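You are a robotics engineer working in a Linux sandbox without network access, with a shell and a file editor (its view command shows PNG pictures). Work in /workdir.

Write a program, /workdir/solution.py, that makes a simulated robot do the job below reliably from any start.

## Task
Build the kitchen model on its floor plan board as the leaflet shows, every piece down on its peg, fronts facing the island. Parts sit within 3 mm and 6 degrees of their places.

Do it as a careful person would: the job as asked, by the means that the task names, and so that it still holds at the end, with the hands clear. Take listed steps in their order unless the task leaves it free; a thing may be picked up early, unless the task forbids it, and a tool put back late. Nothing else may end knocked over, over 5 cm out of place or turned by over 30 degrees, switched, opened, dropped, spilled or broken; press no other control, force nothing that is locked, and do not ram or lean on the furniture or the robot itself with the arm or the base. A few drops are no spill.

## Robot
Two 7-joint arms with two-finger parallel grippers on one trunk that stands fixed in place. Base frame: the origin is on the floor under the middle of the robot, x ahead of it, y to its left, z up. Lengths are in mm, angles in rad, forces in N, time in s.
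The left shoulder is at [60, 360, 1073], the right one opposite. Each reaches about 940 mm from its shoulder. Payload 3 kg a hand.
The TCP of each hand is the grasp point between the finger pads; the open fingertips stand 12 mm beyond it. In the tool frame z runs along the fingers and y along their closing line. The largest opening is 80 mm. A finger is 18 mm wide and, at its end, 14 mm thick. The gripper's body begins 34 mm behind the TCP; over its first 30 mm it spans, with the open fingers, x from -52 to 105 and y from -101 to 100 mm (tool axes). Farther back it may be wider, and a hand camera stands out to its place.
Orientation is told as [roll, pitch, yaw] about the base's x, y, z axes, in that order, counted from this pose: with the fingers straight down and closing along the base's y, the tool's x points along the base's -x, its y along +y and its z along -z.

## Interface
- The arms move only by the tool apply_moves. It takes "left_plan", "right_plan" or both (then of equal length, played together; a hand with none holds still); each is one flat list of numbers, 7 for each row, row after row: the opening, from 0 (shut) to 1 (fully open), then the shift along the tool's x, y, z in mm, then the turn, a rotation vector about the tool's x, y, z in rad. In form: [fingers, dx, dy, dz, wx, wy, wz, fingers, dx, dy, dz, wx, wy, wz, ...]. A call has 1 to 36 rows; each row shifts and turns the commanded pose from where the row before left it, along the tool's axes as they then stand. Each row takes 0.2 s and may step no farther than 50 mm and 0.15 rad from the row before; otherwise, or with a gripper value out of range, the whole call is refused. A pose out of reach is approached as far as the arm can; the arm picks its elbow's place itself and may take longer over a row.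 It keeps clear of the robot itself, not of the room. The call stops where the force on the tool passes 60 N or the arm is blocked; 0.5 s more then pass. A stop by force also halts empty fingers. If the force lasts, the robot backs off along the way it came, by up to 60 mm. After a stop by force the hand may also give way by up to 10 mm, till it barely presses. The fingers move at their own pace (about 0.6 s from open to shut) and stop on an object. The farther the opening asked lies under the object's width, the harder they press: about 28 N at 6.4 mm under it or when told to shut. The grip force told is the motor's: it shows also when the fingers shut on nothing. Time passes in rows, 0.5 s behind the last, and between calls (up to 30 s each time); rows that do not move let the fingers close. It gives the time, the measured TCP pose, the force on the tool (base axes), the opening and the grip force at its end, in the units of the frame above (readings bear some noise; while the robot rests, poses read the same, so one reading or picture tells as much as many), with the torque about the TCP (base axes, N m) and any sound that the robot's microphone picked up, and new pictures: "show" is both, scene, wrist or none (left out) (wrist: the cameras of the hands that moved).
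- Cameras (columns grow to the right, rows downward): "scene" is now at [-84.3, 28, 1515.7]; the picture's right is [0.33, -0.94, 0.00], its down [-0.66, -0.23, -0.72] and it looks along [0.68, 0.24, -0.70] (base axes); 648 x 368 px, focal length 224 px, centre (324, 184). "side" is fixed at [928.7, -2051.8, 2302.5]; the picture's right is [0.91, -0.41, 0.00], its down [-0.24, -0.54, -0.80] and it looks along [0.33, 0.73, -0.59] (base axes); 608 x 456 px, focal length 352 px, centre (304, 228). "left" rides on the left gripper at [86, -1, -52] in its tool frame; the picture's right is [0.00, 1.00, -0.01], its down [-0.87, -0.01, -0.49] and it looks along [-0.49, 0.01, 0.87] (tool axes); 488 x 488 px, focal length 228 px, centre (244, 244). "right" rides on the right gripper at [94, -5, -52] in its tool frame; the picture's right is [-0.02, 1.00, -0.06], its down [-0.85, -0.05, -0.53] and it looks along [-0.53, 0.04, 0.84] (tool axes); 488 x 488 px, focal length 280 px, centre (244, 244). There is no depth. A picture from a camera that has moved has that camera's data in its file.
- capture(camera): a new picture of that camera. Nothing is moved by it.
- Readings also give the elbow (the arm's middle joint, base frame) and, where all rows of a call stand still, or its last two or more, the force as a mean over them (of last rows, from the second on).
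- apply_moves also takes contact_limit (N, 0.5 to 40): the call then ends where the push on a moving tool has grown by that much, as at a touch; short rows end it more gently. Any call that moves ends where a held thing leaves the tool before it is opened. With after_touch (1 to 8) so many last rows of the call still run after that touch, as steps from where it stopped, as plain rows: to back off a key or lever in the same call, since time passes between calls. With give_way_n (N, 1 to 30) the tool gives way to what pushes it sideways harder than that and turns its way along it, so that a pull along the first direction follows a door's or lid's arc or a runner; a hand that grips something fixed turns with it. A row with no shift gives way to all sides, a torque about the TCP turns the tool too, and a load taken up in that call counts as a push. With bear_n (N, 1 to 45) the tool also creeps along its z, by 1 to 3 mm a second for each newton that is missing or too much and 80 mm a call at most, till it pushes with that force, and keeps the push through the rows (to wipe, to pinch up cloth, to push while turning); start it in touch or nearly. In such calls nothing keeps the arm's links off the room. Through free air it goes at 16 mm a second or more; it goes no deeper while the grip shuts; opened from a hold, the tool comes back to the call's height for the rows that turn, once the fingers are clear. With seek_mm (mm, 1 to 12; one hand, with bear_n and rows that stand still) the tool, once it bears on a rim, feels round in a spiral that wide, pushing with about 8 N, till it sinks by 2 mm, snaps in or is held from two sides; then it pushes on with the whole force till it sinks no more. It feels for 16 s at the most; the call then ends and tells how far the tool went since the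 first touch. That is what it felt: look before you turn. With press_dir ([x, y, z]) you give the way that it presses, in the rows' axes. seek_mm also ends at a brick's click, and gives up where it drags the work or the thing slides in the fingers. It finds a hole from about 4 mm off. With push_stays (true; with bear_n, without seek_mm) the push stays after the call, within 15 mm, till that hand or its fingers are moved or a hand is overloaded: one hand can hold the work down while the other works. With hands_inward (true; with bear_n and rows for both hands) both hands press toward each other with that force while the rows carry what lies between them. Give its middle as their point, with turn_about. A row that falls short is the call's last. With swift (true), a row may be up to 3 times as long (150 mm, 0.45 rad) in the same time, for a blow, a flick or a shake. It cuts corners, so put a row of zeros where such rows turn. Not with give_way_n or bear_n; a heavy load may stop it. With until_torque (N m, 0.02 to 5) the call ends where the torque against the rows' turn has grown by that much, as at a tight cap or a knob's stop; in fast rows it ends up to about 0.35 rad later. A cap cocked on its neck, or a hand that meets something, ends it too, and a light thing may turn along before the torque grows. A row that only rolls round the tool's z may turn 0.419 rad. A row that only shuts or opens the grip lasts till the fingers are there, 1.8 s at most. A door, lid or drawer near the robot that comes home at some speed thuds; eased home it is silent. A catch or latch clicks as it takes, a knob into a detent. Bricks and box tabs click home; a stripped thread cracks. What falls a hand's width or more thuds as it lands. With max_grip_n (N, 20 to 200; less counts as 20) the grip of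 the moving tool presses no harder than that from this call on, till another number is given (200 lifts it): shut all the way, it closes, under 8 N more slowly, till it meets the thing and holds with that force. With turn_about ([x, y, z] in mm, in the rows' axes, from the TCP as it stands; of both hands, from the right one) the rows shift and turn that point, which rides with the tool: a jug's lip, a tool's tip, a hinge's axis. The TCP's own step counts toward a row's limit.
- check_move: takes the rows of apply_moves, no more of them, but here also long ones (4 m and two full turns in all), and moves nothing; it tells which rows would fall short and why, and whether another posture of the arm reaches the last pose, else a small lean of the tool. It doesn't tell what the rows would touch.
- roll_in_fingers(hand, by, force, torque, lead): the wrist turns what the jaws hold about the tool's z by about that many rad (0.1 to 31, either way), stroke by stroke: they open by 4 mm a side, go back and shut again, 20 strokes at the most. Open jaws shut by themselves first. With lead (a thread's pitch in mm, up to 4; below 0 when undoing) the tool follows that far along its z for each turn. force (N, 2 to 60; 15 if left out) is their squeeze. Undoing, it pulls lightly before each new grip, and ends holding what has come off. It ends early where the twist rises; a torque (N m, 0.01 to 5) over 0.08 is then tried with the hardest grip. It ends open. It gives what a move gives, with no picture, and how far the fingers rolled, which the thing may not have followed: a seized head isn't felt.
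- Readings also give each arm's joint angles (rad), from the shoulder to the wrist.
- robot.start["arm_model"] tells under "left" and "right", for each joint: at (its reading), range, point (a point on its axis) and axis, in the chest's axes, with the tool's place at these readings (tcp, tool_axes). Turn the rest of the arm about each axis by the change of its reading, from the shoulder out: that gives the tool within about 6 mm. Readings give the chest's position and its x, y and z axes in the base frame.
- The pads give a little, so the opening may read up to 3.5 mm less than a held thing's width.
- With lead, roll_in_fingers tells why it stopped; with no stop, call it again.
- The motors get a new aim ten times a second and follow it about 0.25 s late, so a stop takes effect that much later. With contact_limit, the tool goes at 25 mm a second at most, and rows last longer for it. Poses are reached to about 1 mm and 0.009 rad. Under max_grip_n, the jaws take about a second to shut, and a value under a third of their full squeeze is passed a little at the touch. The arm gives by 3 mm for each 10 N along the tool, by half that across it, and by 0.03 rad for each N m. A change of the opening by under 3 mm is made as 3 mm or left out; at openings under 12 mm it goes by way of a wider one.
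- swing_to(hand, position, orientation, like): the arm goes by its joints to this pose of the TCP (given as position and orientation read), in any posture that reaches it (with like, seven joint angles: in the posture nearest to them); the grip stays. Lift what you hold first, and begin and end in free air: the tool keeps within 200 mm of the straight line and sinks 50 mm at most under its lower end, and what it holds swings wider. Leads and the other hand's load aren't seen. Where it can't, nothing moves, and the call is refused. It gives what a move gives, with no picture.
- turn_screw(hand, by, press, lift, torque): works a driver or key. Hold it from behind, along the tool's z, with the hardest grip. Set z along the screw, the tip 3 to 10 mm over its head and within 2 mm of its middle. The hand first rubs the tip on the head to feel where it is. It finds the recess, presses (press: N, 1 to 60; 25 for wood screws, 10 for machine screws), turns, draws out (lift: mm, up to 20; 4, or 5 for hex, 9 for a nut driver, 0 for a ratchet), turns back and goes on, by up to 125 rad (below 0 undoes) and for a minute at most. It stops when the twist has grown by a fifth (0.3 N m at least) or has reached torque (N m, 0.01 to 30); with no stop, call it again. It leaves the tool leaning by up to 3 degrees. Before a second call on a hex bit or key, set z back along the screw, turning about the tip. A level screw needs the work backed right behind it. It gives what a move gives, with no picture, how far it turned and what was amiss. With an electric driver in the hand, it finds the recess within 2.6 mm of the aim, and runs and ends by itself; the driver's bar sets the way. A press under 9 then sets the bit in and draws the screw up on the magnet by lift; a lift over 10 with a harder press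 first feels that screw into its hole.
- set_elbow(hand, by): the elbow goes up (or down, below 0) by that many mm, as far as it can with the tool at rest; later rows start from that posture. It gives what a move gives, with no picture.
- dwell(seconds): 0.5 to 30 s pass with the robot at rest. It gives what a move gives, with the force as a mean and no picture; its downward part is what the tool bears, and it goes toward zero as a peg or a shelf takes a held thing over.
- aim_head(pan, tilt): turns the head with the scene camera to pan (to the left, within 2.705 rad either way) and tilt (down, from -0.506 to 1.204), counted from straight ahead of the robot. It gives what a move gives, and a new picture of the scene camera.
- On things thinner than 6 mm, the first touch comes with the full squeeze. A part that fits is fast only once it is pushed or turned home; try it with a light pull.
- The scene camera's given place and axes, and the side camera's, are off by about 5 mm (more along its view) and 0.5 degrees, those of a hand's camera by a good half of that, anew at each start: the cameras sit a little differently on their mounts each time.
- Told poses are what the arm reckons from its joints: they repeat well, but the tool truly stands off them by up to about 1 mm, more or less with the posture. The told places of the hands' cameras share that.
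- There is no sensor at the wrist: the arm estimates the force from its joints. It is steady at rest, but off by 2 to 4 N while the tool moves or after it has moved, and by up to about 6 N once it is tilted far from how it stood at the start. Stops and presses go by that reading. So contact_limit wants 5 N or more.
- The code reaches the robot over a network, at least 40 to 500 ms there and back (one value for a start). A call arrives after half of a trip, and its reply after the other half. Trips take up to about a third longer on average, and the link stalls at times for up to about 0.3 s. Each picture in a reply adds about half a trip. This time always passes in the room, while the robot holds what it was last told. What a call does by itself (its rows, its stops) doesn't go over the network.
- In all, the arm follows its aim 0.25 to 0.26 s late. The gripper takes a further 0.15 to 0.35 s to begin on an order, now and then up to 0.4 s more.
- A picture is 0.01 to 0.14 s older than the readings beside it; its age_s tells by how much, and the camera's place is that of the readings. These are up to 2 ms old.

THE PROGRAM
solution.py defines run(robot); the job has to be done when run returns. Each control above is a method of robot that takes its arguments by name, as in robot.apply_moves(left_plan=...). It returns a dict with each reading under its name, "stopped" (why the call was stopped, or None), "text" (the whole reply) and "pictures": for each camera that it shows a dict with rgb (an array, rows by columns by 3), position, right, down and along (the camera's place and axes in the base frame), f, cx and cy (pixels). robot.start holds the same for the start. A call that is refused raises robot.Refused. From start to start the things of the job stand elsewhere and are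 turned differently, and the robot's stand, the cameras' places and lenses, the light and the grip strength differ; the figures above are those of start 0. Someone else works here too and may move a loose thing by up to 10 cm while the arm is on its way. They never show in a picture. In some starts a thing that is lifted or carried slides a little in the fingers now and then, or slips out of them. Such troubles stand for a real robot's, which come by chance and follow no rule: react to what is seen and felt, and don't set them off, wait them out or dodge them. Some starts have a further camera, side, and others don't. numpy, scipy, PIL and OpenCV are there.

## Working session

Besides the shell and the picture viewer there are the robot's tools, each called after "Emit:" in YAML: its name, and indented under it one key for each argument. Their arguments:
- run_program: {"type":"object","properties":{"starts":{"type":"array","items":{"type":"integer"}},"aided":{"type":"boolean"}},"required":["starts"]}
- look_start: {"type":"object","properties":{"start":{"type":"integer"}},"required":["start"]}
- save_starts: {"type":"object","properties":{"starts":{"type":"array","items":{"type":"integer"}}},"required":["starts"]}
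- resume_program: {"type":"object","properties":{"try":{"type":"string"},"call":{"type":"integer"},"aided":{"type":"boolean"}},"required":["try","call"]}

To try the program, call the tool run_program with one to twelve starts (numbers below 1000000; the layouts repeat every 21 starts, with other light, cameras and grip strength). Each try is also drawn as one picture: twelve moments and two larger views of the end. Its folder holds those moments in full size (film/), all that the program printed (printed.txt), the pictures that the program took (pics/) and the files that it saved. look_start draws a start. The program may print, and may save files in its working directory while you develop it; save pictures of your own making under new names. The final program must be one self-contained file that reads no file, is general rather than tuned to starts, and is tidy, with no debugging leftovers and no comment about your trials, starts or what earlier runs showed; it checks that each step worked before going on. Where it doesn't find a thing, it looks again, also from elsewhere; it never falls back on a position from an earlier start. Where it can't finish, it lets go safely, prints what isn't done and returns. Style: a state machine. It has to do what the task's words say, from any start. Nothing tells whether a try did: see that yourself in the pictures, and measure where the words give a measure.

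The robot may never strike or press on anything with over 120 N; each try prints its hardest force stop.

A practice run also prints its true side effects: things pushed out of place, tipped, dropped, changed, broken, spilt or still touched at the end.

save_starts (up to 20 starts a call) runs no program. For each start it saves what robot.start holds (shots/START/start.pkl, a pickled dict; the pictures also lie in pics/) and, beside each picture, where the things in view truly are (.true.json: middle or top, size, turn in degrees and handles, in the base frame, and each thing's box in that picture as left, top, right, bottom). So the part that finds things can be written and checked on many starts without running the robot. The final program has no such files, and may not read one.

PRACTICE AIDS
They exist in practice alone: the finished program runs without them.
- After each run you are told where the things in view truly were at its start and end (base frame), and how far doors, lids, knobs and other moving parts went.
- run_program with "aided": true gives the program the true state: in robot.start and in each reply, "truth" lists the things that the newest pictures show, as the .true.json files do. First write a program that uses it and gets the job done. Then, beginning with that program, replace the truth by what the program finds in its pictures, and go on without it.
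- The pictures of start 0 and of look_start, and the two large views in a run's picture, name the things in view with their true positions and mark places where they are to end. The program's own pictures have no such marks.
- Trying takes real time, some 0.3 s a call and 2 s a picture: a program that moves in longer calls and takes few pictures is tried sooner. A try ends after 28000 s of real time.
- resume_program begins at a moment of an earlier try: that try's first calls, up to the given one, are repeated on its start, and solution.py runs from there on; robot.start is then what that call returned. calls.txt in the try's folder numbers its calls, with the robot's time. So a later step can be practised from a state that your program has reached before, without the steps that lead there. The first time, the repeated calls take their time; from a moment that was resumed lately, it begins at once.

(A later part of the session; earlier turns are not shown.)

```bash
cd /workdir/dev && cat src/60_scene.py src/62_lookout.py; ls ../runs/022_start51; sed -n 135,152p ../runs/022_start51/calls.txt | cut -c1-250
```

```text
# ---------------------------------------------------------------- what is where

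class Scene:
    """The table, the board and the pieces, as last seen."""

    def __init__(self, table, board, scale):
        self.table, self.poses, self.seated = table, {}, []
        self.rest_place = None      # where the wall's rest stood before the wall was drawn off it
        self.measure(board, scale)

    def measure(self, board, scale):
        """Takes the table's height and the kit's size from the board."""
        self.poses["board"], self.scale, self.kit, self.floor = board, scale, kit_at(scale), board[2, 3]
        self.table = shifted(self.table, (self.floor - self.table[2, 3]) * UP)
        self.leaflet = self.table @ shifted(LEAFLET_PLACE, (-20, 55, 0))

    @property
    def board(self):
        return self.poses["board"]

    def loose(self):
        return [name for name in ORDER if name in self.poses and name not in self.seated]

    def next_piece(self):
        return next((name for name in ORDER if name not in self.seated), None)

    def unseat(self, name):
        """Takes a piece, and what it carries, off the list of the seated ones."""
        self.seated = [other for other in self.seated if other != name]
        for other in self.riders(name):
            self.unseat(other)

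    def forget(self, name):
        self.unseat(name)
        self.poses.pop(name, None)

    def riders(self, name):
        return [other for other in self.seated if CARRIERS.get(other, "board") == name]

    def update(self, name, T):
        """Gives a thing a new pose; what is seated on it goes along."""
        for other in self.riders(name):
            self.update(other, T @ inv(self.poses[name]) @ self.poses[other])
        self.poses[name] = T

    def sits(self, name, T, play):
        """Whether a piece at that pose, give or take that level play, is down on its peg."""
        offset, turns = inv(self.seat(name)) @ T, turns_alike(name)
        return (np.hypot(*offset[:2, 3]) < play and abs(offset[2, 3]) < 3 and offset[2, 2] > np.cos(0.1)
                and (turns > 2 or abs(wrap(yaw_of(offset) * turns)) < play / 28 * turns))

    def seat(self, name):
        """Where a piece belongs, going by the thing that carries it."""
        if name == "rest":
            return self.rest_place
        base = CARRIERS[name] if CARRIERS.get(name) in self.seated else "board"
        own = inv(SEATS.get(base, np.eye(4))) @ SEATS[name]
        return self.poses[base] @ pose(own[:3, 3] * self.scale, own[:3, :3])

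    def boxes(self, name, T=None):
        return self.kit[name].boxes.at(self.poses[name] if T is None else T)

    def middle(self, name):
        return apply(self.poses[name], self.kit[name].middle)

    def pieces(self, *without):
        return Boxes.union(self.boxes(name) for name in self.poses if name not in ("board", *without))

    def screens(self, *without):
        """What can hide a piece from a camera."""
        return self.pieces(*without) + LEAFLET.at(self.leaflet)

    def things(self, *without):
        """All that stands on or around the table."""
        return ROOM.at(self.table) + LEAFLET.grown(6).at(self.leaflet) + self.boxes("board") + self.pieces(*without)

    def to_backstop(self, boxes):
        """How far the boxes are from the room's wall."""
        return BACKSTOP - boxes.at(inv(self.table)).corners()[..., 1].max()

    def berth(self, point, ahead, slope=SLOPE):
        """The pose of the wall on its face at that point, with its sides along the room's wall."""
        along = self.table[:3, 0] * np.sign(self.table[:3, 0] @ ahead)
        return self.kit["wall"].resting(lying(along, slope), point * [1, 1, 0] + self.floor * UP)

    def top(self, height=0.0):
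        """The table top, with a layer of that height on it."""
        x, y = np.array(TABLE_SIZE) / 2
        return Boxes.spanning((-x, x, -y, y, -40, height)).at(self.table)

    def headroom(self):
        """What an empty hand keeps clear of until it has looked: all that a piece could fill."""
        return self.top((TALL + 8) * self.scale)

    def rise_to_clear(self, boxes):
        """How far the boxes have to rise to be well above all pieces."""
        return self.headroom().top() + 15 - boxes.bottom()

    def floor_at(self, points, margin=0.0):
        """The height of the table or the board, taken wider by a margin, under the points."""
        inside = np.abs(apply(inv(self.board), points)[..., :2]) < self.kit["board"].size[:2] / 2 + margin
        return self.floor + inside.all(-1) * BOARD_TOP * self.scale


# ---------------------------------------------------------------- looking

class Lookout:
    """Takes pictures with the hands' cameras and keeps the scene up to date by them."""

    def __init__(self, scene, arms):
        self.scene, self.arms = scene, arms
        self.chance = np.random.default_rng(0)
        self.doubts = set()     # things that a picture didn't show where they should be
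        self.confirmed = {}     # how often each thing was doubted and then found unmoved

    def park(self, arm):
        """Takes an arm home, if need be by way of a place farther out, where its shoulder turns back."""
        body, obstacles = arm.body(arm.opening), self.scene.things() + self.scene.top()
        home = Journey(arm.home, body, obstacles)
        if apart(arm.aim, arm.home)[0] < 5:
            return
        with contextlib.suppress(NoWay):
            return arm.travel(home)
        for z, x, y, share in itertools.product((1180, 1040), (450, 580, 700), (190, 340, 60), (1, 0)):
            via = Journey(pose((x, arm.side * y, z), between(arm.aim, arm.home, share)[:3, :3]), body, obstacles)
            joints = arm.rehearse(arm.joints, arm.aim, via) if arm.clearances(via.goal[None], body, obstacles) > 20 else None
            if joints is not None and arm.rehearse(joints, via.goal, home) is not None:
                with contextlib.suppress(NoWay):
                    arm.travel(via)
                    return arm.travel(home)
        raise NoWay(f"the {arm.hand} arm has no clear way home")

    def make_way_for(self, arm):
        self.park(self.arms[arm is self.arms[0]])

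    def shoot(self, arm):
        shot = arm.shoot().balance(self.scene.table, self.scene.screens() + self.scene.boxes("board")[:1])
        record(self.scene, shot)  #DEV
        return shot

    def check(self, shot, *without):
        """What the shot should show, and doesn't, falls under doubt."""
        scene = self.scene
        for name in set(scene.poses) - set(without):
            shape, T, screens = scene.kit[name], scene.poses[name], scene.screens(name)
            if np.linalg.norm(shot.eye - T[:3, 3]) < 350 and share_in_view(shot, shape, T, screens) > 0.45:
                share, due = agreement([shot], shape, T, screens, slack_of(shot, scene.middle(name)), True)
                tones = ramp(skin_likeness([shot], shape, T, screens), 0.1, 0.5)
                presence = (share * due + 3) / (due + 4) * (0.55 + 0.45 * tones)
                if presence < 0.6: log("  presence", name, presence, due, share_in_view(shot, shape, T, screens))  #DEV
                if presence < (0.17 if name in scene.seated else 0.36) - 0.1 * self.confirmed.get(name, 0):
                    log("doubt", name, presence)  #DEV
                    self.doubts.add(name)

    def fit_base(self, name, shot):
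        """Fits the board and the thing that has the piece's peg anew, by a shot from above that peg."""
        scene = self.scene
        for base in filter(None, ("board", CARRIERS.get(name))):
            T = fit_pose([shot], scene.kit[base], scene.poses[base], scene.screens(base), [1, 1, 0, 0, 0, 0.01],
                         (6, 4, 2.5, 1.5), pose(scene.seat(name)[:3, 3]))
            log("base", base, six(inv(scene.seat(name)) @ T @ inv(scene.poses[base]) @ scene.seat(name)), agreement([shot], scene.kit[base], T, scene.screens(base)))  #DEV
            share, due = agreement([shot], scene.kit[base], T, scene.screens(base), 1.5)
            if share > 0.4 and due > (60 if base == "board" else 15):
                scene.update(base, T)

    def look(self, points, ways, count, near, arms=None):
        """Takes up to that many shots that show the points, each from about its way and that near."""
        room, screens, shots = self.scene.things() + self.scene.headroom(), self.scene.screens(), []
        views = [(arm, tool) for arm in arms or self.arms for tool in arm.viewpoints(self.chance, points, ways, near, room)]
        worth = np.zeros((len(views) + 1, len(points)))
        for row, (arm, tool) in zip(worth, views):
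            shot = arm.preview(tool)
            rays = shot.eye - points
            row[:] = (np.minimum(1, near / np.linalg.norm(rays, axis=1)) ** 3 * ramp(np.sum(unit(rays) * ways, 1), 0.6, 0.9)
                      * (1 - apart(arm.aim, tool)[0] / 5000 - apart(arm.aim, tool)[1] / 40))
            row[row > 0.05] *= shot.sees(points[row > 0.05], screens, 25)
        seen = np.full(len(points), 0.05)
        for _ in range(3):
            chosen = best_cover(worth, seen, count - len(shots))
            for arm in sorted(self.arms, key=lambda arm: arm.aim[2, 3]):
                todo = [i for i in chosen if views[i][0] is arm]
                while todo:
                    i = min(todo, key=lambda i: len(arm.sweep(arm.aim, views[i][1])))
                    todo.remove(i)
                    if self.visit(*views[i]):
                        shots.append(self.shoot(arm))
                        seen = np.maximum(seen, worth[i])
                    worth[i] = 0
        log("look", len(views), len(shots), seen.mean())  #DEV
        return shots

    def visit(self, arm, tool):
        try:
            self.make_way_for(arm)
            arm.opening = FULL_GAP
            arm.travel(Journey(tool, arm.body(FULL_GAP), self.scene.things() + self.scene.headroom()))
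        except NoWay as trouble:
            log("visit", trouble, six(tool))  #DEV
            return False
        return True

    def look_at_board(self, arm):
        """Shots of the board from all round, to calibrate that hand's camera by."""
        corners = apply(self.scene.board, lifted(rectangle(170, 130), BOARD_TOP + 8))
        ways = unit(lifted(circle(0.9, sides=6), 1))
        return self.look(np.repeat(corners, len(ways), 0), np.tile(ways, (4, 1)), 6, 280, [arm])

    def look_over(self, places=None, radius=140.0):
        """Shots of the table, or only of its parts round some places, from all sides."""
        scene, half = self.scene, np.array(TABLE_SIZE) / 2
        cells = apply(scene.table, level_grid(15 - half, half, 57, 0)).reshape(-1, 3)
        cells = cells[np.any(apply(inv(scene.leaflet), cells)[:, :2] * [-1, 1] > -50, 1)]
        if places is not None:
            distances = np.linalg.norm(cells[:, None, :2] - np.array(places)[:, :2], axis=2).min(1)
            cells = cells[distances < radius + distances.min()]
        points = np.repeat(np.concatenate([cells + 25 * UP, cells + 95 * UP]), 4, 0)
        ways = np.tile(unit(QUARTERS @ rot_z(np.pi / 4) + 1.2 * UP), (2 * len(cells), 1))
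        return self.look(points, ways, 4 + len(cells) // 8, 300)

    def look_around(self, names, count):
        """Close shots of the pieces' sides."""
        scene, points, ways = self.scene, [], []
        for name in names:
            R, size = scene.poses[name][:3, :3], scene.kit[name].size
            for axis, side in itertools.product(np.argsort(np.abs(R[2]))[:2], (-1, 1)):
                points.append(scene.middle(name) + side * R[:, axis] * (size[axis] / 2 + 3))
                ways.append(unit(side * R[:, axis] + UP))
        return self.look(np.array(points), np.array(ways), count, 210)

    def certain(self, name, shots):
        """Whether the shots show a piece well enough to tell which one it is and where its front is."""
        scene = self.scene
        shape, T, screens = scene.kit[name], scene.poses[name], scene.screens(name)
        best = best_shots(shots, shape, T, screens)
        merit, views = merit_of(best, shape, T, screens), sum(share_in_view(shot, shape, T, screens) for shot in best)
        likeness, in_view = front_likeness(shots, shape, T, screens)
        log("  certain?", name, six(T), merit, likeness, in_view)  #DEV
        if merit < (0.55 if name == "wall" else 0.35) or views < 1.5:
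            return False
        if shape.marks is None or likeness * np.sqrt(in_view) > 0.38:
            return True
        others = [fit for _, fit in settle(shots, name, shape, T, screens) if apart(fit, T)[1] > 0.5]
        return in_view < 0.3 and shape.size[2] > 2 * shape.size[1] and all(
            front_missing(shots, shape, fit, screens) for fit in others)

    def review_board(self, shots):
        """Fits the board, with all that is seated, anew; looks for it afresh if the shots don't show it there."""
        scene, screens = self.scene, self.scene.screens(*self.scene.seated)
        model = scene.kit["board"].bearing((scene.kit[name], inv(scene.board) @ scene.poses[name]) for name in scene.seated)

        def fitted(guess):
            T = fit_pose(shots, model, guess, screens, [10, 10, 0, 0, 0, 0.05], (8, 6, 4, 2.5, 1.5))
            return *agreement(shots, model, T, screens, 2.0, True), T

        share, expected, T = fitted(scene.board)
        if expected > 200 and share < 0.55:
            share, expected, T = max((fitted(guess_board(shot, scene.floor)[1]) for shot in shots), key=lambda fit: fit[0])
        log("  review board", share, expected, six(inv(scene.board) @ T))  #DEV
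        self.confirm("board", apart(scene.board, T)[0] < 2)
        if expected > 200 and share >= 0.55:
            scene.update("board", T)

    def confirm(self, name, unmoved):
        self.confirmed[name] = unmoved * (self.confirmed.get(name, 0) + (name in self.doubts))

    def review(self, places, shots):
        """Fits the things near the places anew; pieces that the shots don't show there are forgotten."""
        scene = self.scene
        self.review_board(shots)
        near = [name for name in PIECES if name in scene.poses
                and any(np.linalg.norm((scene.middle(name) - place)[:2]) < 130 for place in places)]
        for name in near:
            shape, before, screens = scene.kit[name], scene.poses[name], scene.screens(name)
            merit, T = refit(best_shots(shots, shape, before, screens), name, shape, before, screens)
            log("  review", name, merit, six(inv(before) @ T), name in scene.seated and six(inv(scene.seat(name)) @ T))  #DEV
            if front_missing(shots, shape, T, screens) and merit > 0.3:
                log("front missing", name, front_likeness(shots, shape, T, screens))  #DEV
                scene.forget(name)
            elif merit > (0.3 if name in ("wall", "rest") else 0.4):
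                scene.poses[name] = T
                if name in scene.seated and not scene.sits(name, T, 4.5):
                    scene.unseat(name)
            elif name not in scene.seated or agreement(shots, shape, before, screens, lenient=True)[1] > 50:
                scene.forget(name)
            self.confirm(name, name in scene.poses and apart(before, T)[0] < 2)

    def find(self, shots, fallen):
        """Looks in the shots for the pieces that the scene lacks; gives the names of those that are found."""
        scene, found = self.scene, []
        search = Search(shots, scene, fallen)
        for family in FAMILIES:
            names = [name for name in family if name not in scene.poses]
            for name, (_, T) in search.find(names).items():
                scene.poses[name] = T
                found.append(name)
        for name in found:
            shape, screens = scene.kit[name], scene.screens(name)
            T = settle(shots, name, shape, scene.poses[name], screens)[0][1]
            scene.poses[name] = refit(best_shots(shots, shape, T, screens), name, shape, T, screens)[1]
        return found


def best_cover(worth, seen, count):
    """Picks up to that many rows of worth, each time the one that adds most to what is seen."""
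    chosen = []
    for _ in range(count):
        gains = np.maximum(worth - seen, 0).sum(1)
        if gains.max() > 0.1:
            chosen.append(gains.argmax())
            seen = np.maximum(seen, worth[chosen[-1]])
    return chosen
calls.txt
film
film.png
log.txt
pics
printed.txt
shots.pkl
solution.py
135 200.9 s apply_moves
136 201.0 s capture
137 201.3 s check_move
138 207.2 s apply_moves
139 207.4 s capture
140 207.7 s check_move
141 215.7 s apply_moves
142 217.4 s apply_moves
143 217.6 s check_move
144 223.4 s apply_moves
145 223.6 s capture
146 225.0 s swing_to
147 225.2 s check_move
148 233.9 s apply_moves
149 234.4 s check_move
150 236.7 s apply_moves
151 236.9 s capture
152 237.3 s check_move
```

```bash
cd /workdir/dev && cat rl.py; cat src/01_dev.py; grep -n "TROUBLE" ../runs/022_start51/log.txt | cut -c1-600
```

```text
"""load a run's shots"""
from lib import *
import pickle,glob
from PIL import Image
from mos import mos
class Run:
    def __init__(s,name):
        s.d=sorted(glob.glob('/workdir/runs/'+name))[-1];f=open(s.d+'/shots.pkl','rb');s.start=pickle.load(f);s.m={}
        try:
            while 1: m=pickle.load(f);s.m[m['n']]=m
        except (EOFError,pickle.UnpicklingError): pass
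        fs=sorted((f for f in glob.glob(s.d+'/pics/*.png') if not f.split('/')[-1].startswith('000_')),key=lambda f:int(f.split('/')[-1].split('_')[0]));s.f=dict(zip(s.m,fs[2:]))
    def scene(s,n):
        m=s.m[n]['scene'];S=Scene(m['table'],m['poses']['board'],m['scale']);S.table=m['table'];S.leaflet=m['leaflet'];S.poses=dict(m['poses']);S.seated=list(m['seated']);return S
    def pic(s,n):
        m=s.m[n];T=m['told']
        return dict(rgb=np.array(Image.open(s.f[n]).convert('RGB')),position=T[:3,3],right=T[:3,0],down=T[:3,1],along=T[:3,2],f=m['f'],cx=m['centre'][0]+.5,cy=m['centre'][1]+.5)
    def shot(s,n):
        m=s.m[n];b=Boxes();b.__dict__.update(m['blockers']);sh=Shot(s.pic(n),m['mount'],m['tool'],b);sh.n=n
        if m['scene']: S=s.scene(n);sh.balance(S.table,S.screens()+S.boxes('board')[:1])
        return sh
    def ns(s,a=0,b=1e9): return [n for n in s.m if a<=n<=b]
    def shots(s,a,b): return [s.shot(n) for n in s.ns(a,b)]
    def truth(s,n): return {TRUE_NAMES.get(t['name'],t['name']):t for t in s.m[n]['truth']}
    def capture(s,camera):
        n=[n for n in s.m if s.m[n]['cam']==camera][0];p=s.pic(n)
        R=Rotation.from_euler("xyz",s.start[camera+"_orientation"]).as_matrix()@FINGERS_DOWN
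        T=pose(s.start[camera+'_position'],R)@inv(s.m[n]['tool']);p['position']=apply(T,p['position'])
        for k in('right','down','along'):p[k]=T[:3,:3]@p[k]
        return dict(pictures={camera:p})
    def arms(s): return [Arm(s,h) for h in HANDS]
def over(shot,items,c=None,half=None,size=360,S=None):
    """items: (shape,T,colour); crop round c"""
    if c is None: p=shot.centre;r=244
    else: p=shot.project(np.array(c,float));r=half*shot.f/apply(inv(shot.camera),c)[2]
    k=size/2/r;M=np.array([[k,0,size/2-k*p[0]],[0,k,size/2-k*p[1]]])
    im=cv2.warpAffine(shot.rgb,M,(size,size),flags=cv2.INTER_CUBIC)
    for shape,T,col,*bl in items:
        for q in outline_in(shot,shape,T,bl[0] if bl else Boxes())[2]: cv2.circle(im,tuple(np.int32(np.round((q-p)*k+size/2)).tolist()),1,col,-1)
    im=im[::-1,::-1].copy();cv2.putText(im,str(getattr(shot,'n','')),(3,14),0,.5,(255,255,0));return im
def show(R,ns,name=None,half=60,size=360,cols=4,draw=True,c=None):
    ims=[]
    for n in ns:
        S=R.scene(n);sh=R.shot(n)
        it=[(S.kit[k],T,(0,255,0) if k==name else (0,160,255),S.screens(k)) for k,T in S.poses.items() if draw and (k==name or draw==2)]
        ims.append(over(sh,it,c if c is not None else S.middle(name) if name in S.poses else None,half,size))
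    mos(ims,'/tmp/o.png',cols,1)
def recal(R):
    """replace the mounts by the present calibration"""
    import lib
    shots=[R.shot(n) for n in R.ns()[4:16]];S=R.scene(R.ns()[5]);M={h:np.zeros(6) for h in HANDS}
    for s in shots: s.mount=M[R.m[s.n]['cam']]
    B,sc=fit_board(shots,S.board,S.scale,(8,6,4));B,sc=fit_board(shots,B,sc,CALIBRATION_REACHES,list(M.values()))
    for m in R.m.values(): m['mount']=M[m['cam']]
    return B,sc
import sys, time, pickle  #DEV
np.set_printoptions(precision=2, suppress=True, linewidth=200)  #DEV
CAP = 3200; LOG = [sys.stdout]; SPY = [None]  #DEV
def log(*a):  #DEV
    print(*[np.round(x, 3) if isinstance(x, (float, np.floating)) or (isinstance(x, tuple) and x and isinstance(x[0], float)) else x for x in a], file=LOG[0], flush=True)  #DEV
def six(T):  #DEV
    return np.concatenate([T[:3, 3], np.degrees(rotvec(T[:3, :3]))])  #DEV
TRUE_NAMES={"corner block":"corner","narrow cabinet block":"narrow cabinet","drawer block":"drawers","dishwasher block":"dishwasher","sink block":"sink","wide cabinet block":"wide cabinet","microwave block":"microwave","fridge block":"fridge","oven block":"oven","pantry block":"pantry","cupboard wall block":"wall","island block":"island","model island slab":"slab","hob block":"hob","model bowl piece":"bowl","model stool piece":"stool","peg rest":"rest","floor plan board":"board"}  #DEV
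INJECT = True; DROP = dict(now=False, done=set())  #DEV
def inject(job):  #DEV
    if 'rng' not in DROP: DROP['rng'] = np.random.default_rng(int(abs(job.scene.board.sum()) * 1000)); DROP['late'] = DROP['rng'].random() < .5  #DEV
    n = job.move.name  #DEV
    if INJECT and n not in DROP['done'] and n in ORDER: DROP['done'].add(n); DROP['now'] = DROP['rng'].random() < (.9 * (n in ORDER[11:]) if DROP['late'] else .4)  #DEV
class Spy:  #DEV
    def __init__(s, r): s.r = r; s.T = {}; s.now = []; s.n = 0; s.file = open('shots.pkl', 'wb'); s.note(r.start); pickle.dump({k: v for k, v in r.start.items() if k != 'pictures'}, s.file)  #DEV
    def note(s, rep):  #DEV
        if rep.get('pictures'): s.now = rep.get('truth', [])  #DEV
        for t in rep.get('truth', []) if rep.get('pictures') else []:  #DEV
            n = TRUE_NAMES.get(t['name'])  #DEV
            if n and n != 'stool':  #DEV
                o = s.T.get(n); s.T[n] = t  #DEV
                if o and (np.linalg.norm(np.subtract(o['centre'], t['centre'])) > 2.5 or abs(o['tilt'] - t['tilt']) > 3): log('  TRUE moved', n, o['centre'], '->', t['centre'], o['yaw'], '->', t['yaw'], 'tilt', t['tilt'])  #DEV
    def __getattr__(s, k):  #DEV
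        v = getattr(s.r, k)  #DEV
        if k in ('start', 'Refused'): return v  #DEV
        def f(**kw):  #DEV
            if k == 'apply_moves' and DROP['now']:  #DEV
                DROP['now'] = False; key = [q for q in kw if q.endswith('plan')][0]; g = DROP['rng']; rows = list(kw[key][:7 * g.integers(4, 11)]); w = [*g.uniform(-.09, .09, 2), 0]  #DEV
                rows += [0, 0, 0, -12, 0, 0, 0] * 3 + [0, 0, 0, -4, *w] * 5 + [1, 0, 0, 0, 0, 0, 0] * 5 + [0, 0, 0, 0, *(-x for x in w)] * 5  #DEV
                s.n += 1; rep = v(**{key: [float(x) for x in rows]}); rep['stopped'] = 'INJECTED: the held thing left the tool'; return rep  #DEV
            s.n += 1; rep = v(**kw); s.note(rep); s.cam = kw.get('camera'); return rep  #DEV
        return f  #DEV
def spy(robot):  #DEV
    LOG[0] = open('log.txt', 'w'); SPY[0] = Spy(robot); return SPY[0]  #DEV
def record(scene, shot):  #DEV
    s = SPY[0]  #DEV
    if s: log('  pic', s.n, s.cam); pickle.dump(dict(n=s.n, cam=s.cam, told=shot.told, f=shot.f, centre=shot.centre, mount=shot.mount.copy(), tool=shot.tool, blockers=shot.blockers.__dict__, truth=s.now, scene=scene and dict(table=scene.table, scale=scene.scale, leaflet=scene.leaflet, poses=dict(scene.poses), seated=list(scene.seated))), s.file); s.file.flush()  #DEV
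def compare(scene, names):  #DEV
    s = SPY[0]  #DEV
    for n in names if s else ():  #DEV
        ts = [t for t in s.now if TRUE_NAMES.get(t['name']) == 'stool'] if n in STOOLS else [s.T[n]] if n in s.T else []  #DEV
        if ts and n in scene.poses:  #DEV
            c = scene.middle(n); t = min(ts, key=lambda t: np.linalg.norm(c - t['centre'])); m = turns_alike(n)  #DEV
            log('  ERR' if t in s.now else '  err(old)', n, (c - t['centre']).round(1), 'yaw', round(np.degrees(wrap((yaw_of(scene.poses[n]) - np.radians(t['yaw'])) * m) / m) * (m < 3), 1), 'tilt', round(np.degrees(np.arccos(min(1, scene.poses[n][2, 2]))), 1), t['tilt'])  #DEV
def report():  #DEV
    import resource; log('cpu', time.process_time(), resource.getrusage(0).ru_maxrss // 1024)  #DEV
107:TROUBLE SEARCH the left arm was stopped (stopped in row 36 (left hand): the arm was blocked; the commanded pose is now the measured one)
196:TROUBLE CARRY the right arm was stopped (INJECTED: the held thing left the tool)
535:TROUBLE CARRY the left arm was stopped (INJECTED: the held thing left the tool)
685:TROUBLE CHOOSE the drawers isn't to be seen
854:TROUBLE CHOOSE the drawers isn't to be seen
902:TROUBLE SEARCH it found no way there; nothing moved
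```

```bash
cd /workdir/dev && sed -n 40,110p ../runs/022_start51/log.txt | cut -c1-210
```

```text
  pic 100 left
swing left [ 0.47  0.63  0.74  1.88 -0.75  0.9  -2.27] [ 0.38  0.51  0.79  1.89 -0.71  0.82 -2.27] [0.33 0.  ] t: 125.8
swing left [ 0.82  0.5   0.33  1.9  -0.47  0.79 -2.43] [ 0.74  0.4   0.37  1.91 -0.43  0.72 -2.44] [0.18 0.01] t: 127.3
swing left [ 1.16  0.37 -0.07  1.92 -0.18  0.68 -2.59] [ 1.11  0.37 -0.02  1.93 -0.22  0.68 -2.57] [0.55 0.  ] t: 128.8
  pic 106 left
  pic 109 left
swing left [ 0.27  0.49 -0.34  1.65 -0.44  1.05 -2.51] [ 0.26  0.46 -0.32  1.65 -0.47  1.05 -2.48] [0.73 0.  ] t: 138.0
swing left [-0.01  0.45  0.    1.64 -0.62  1.1  -2.4 ] [-0.02  0.45  0.01  1.64 -0.62  1.11 -2.4 ] [0.72 0.  ] t: 139.4
swing right [-0.2  -0.76  0.11  1.84  0.09  2.05 -0.07] [-0.19 -0.76  0.12  1.85  0.09  2.04 -0.07] [0.58 0.  ] t: 148.5
swing right [ 0.1  -0.74 -0.01  1.85 -0.01  2.03  0.09] [ 0.08 -0.74  0.    1.85  0.    2.04  0.08] [0.51 0.  ] t: 149.8
  pic 118 right
  pic 121 right
  pic 124 right
  pic 127 right
  pic 130 right
  pic 133 right
look 500 23 0.707
  review board 0.933 11005 [-0.    0.37  0.    0.    0.   -0.07]
['microwave', 'fridge', 'oven', 'pantry'] [[0.41, 0.49, 0.82, 0.56], [0.18, 0.94, 0.22, 0.38], [0.36, 0.51, 0.38, 0.79], [0.97, 0.49, 0.38, 0.31]]
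['wall'] [[0.84, 0.23]]
['island'] [[0.83]]
['corner', 'narrow cabinet', 'drawers', 'dishwasher', 'sink', 'wide cabinet'] [[0.59, 0.68, 0.52, 0.4, 0.83, 0.57], [0.41, 1.0, 0.3, 0.51, 0.51, 0.6], [1.0, 0.63, 0.4, 0.0, 0.57, 0.57], [0.57, 0.66, 0.89, 0.29,
['slab'] [[0.74]]
['hob'] [[0.82]]
['bowl'] [[0.64]]
['left stool', 'right stool'] [[0.81, 0.78], [0.81, 0.78]]
['rest'] [[0.79]]
  refit microwave 6 1.022 1.035 [ 0.06  0.18 -0.63  0.13 -0.03 -0.04]
  refit fridge 6 0.963 0.979 [ 0.18  0.17 -0.45  0.1  -0.13 -0.01]
  refit oven 3 0.846 0.867 [-0.07 -0.05 -1.33  0.05  0.01  0.29]
  refit pantry 6 1.025 1.036 [-0.03 -0.03 -0.46 -0.03  0.04 -0.05]
  refit wall 6 0.844 0.854 [-0.09  0.27 -0.62  0.15  0.07 -0.07]
  refit island 6 0.892 0.914 [ 0.25 -0.22 -0.77 -0.39 -0.43  0.03]
  refit corner 6 0.856 0.856 [-0.14 -0.01 -0.25 -0.09  0.29 -0.  ]
  refit narrow cabinet 6 1.033 1.057 [ 0.13  0.48 -0.56  0.19 -0.05  0.13]
  refit drawers 6 1.03 1.041 [ 0.09 -0.02 -0.22 -0.05 -0.08 -0.03]
  refit dishwasher 6 0.97 0.981 [ 0.47 -0.23 -0.07 -0.38 -0.69 -0.11]
  refit sink 6 0.939 0.946 [ 0.19  0.09  0.05  0.14 -0.32 -0.02]
  refit wide cabinet 6 0.761 0.776 [ 0.24 -0.48  0.15 -0.89 -0.36  0.13]
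  refit slab 6 0.751 0.75 [-0.01  0.13  0.37  0.79  0.15 -0.21]
  refit hob 6 0.818 0.818 [-0.12  0.54 -0.36  3.46  0.41 -0.15]
  refit bowl 6 0.638 0.564 [ 1.12 -0.12 -0.86 -2.22 -5.61 -0.  ]
  refit left stool 6 0.806 0.829 [-0.22  0.04 -0.86  0.17  0.29  0.  ]
  refit right stool 6 0.79 0.794 [-0.09 -0.09 -0.51 -0.19  0.1   0.  ]
  refit rest 6 0.778 0.778 [ 0.14 -0.04  0.34 -0.37 -0.72 -0.07]
  certain? microwave [330.6  188.17 743.41   0.     0.     9.68] 0.83 0.83 1.0
  certain? fridge [651.72 438.82 743.41   0.     0.    19.9 ] 0.924 0.671 1.0
  certain? oven [ 342.27  467.58  743.41   -0.     -0.   -171.47] 0.846 0.0 0.0
  certain? pantry [451.62 403.46 743.41   0.     0.   167.99] 0.999 0.694 1.0
  certain? wall [515.12 313.85 743.41   0.     0.   -12.47] 0.835 0.0 0.0
  certain? island [ 353.15 -281.69  743.41    0.      0.    116.61] 0.815 0.0 0.0
  certain? corner [340.19 114.45 743.41   0.     0.    18.48] 0.826 0.0 0.0
  certain? narrow cabinet [357.69 388.39 743.41   0.     0.    16.38] 0.987 0.696 1.0
  certain? drawers [ 325.33 -159.76  743.41    0.      0.    104.57] 0.995 0.801 1.0
  certain? dishwasher [ 560.93 -147.02  743.41    0.      0.    114.02] 0.92 0.808 1.0
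  certain? sink [ 500.74 -153.28  743.41    0.      0.     20.73] 0.886 0.578 1.0
  certain? wide cabinet [ 571.65 -256.74  743.41    0.      0.     54.34] 0.761 0.0 0.0
  certain? slab [ 448.13 -247.74  743.41    0.      0.     -2.26] 0.744 0.0 0.0
  certain? hob [ 554.68 -371.98  743.41    0.      0.     34.5 ] 0.817 0.0 0.0
  certain? bowl [663.1   50.38 743.41   0.     0.     1.77] 0.638 0.0 0.0
  certain? left stool [336.74 303.16 743.41   0.     0.    16.67] 0.806 0.0 0.0
  certain? right stool [394.13 336.62 743.41   0.     0.     1.77] 0.79 0.0 0.0
found ['microwave', 'fridge', 'oven', 'pantry', 'wall', 'island', 'corner', 'narrow cabinet', 'drawers', 'dishwasher', 'sink', 'wide cabinet', 'slab', 'hob', 'bowl', 'left stool', 'right stool', 'rest'] unsure 
  pic 136 right
  pic 139 right
  pic 145 left
swing left [-0.71 -0.49  0.75  2.93  0.17  0.69  1.29] [-0.71 -0.49  0.75  2.93  0.17  0.69  1.29] [0.67 0.01] t: 225.0
TROUBLE SEARCH the left arm was stopped (stopped in row 36 (left hand): the arm was blocked; the commanded pose is now the measured one)
== RECOVER t=233.9
== SEARCH t=233.9
  pic 151 left
```

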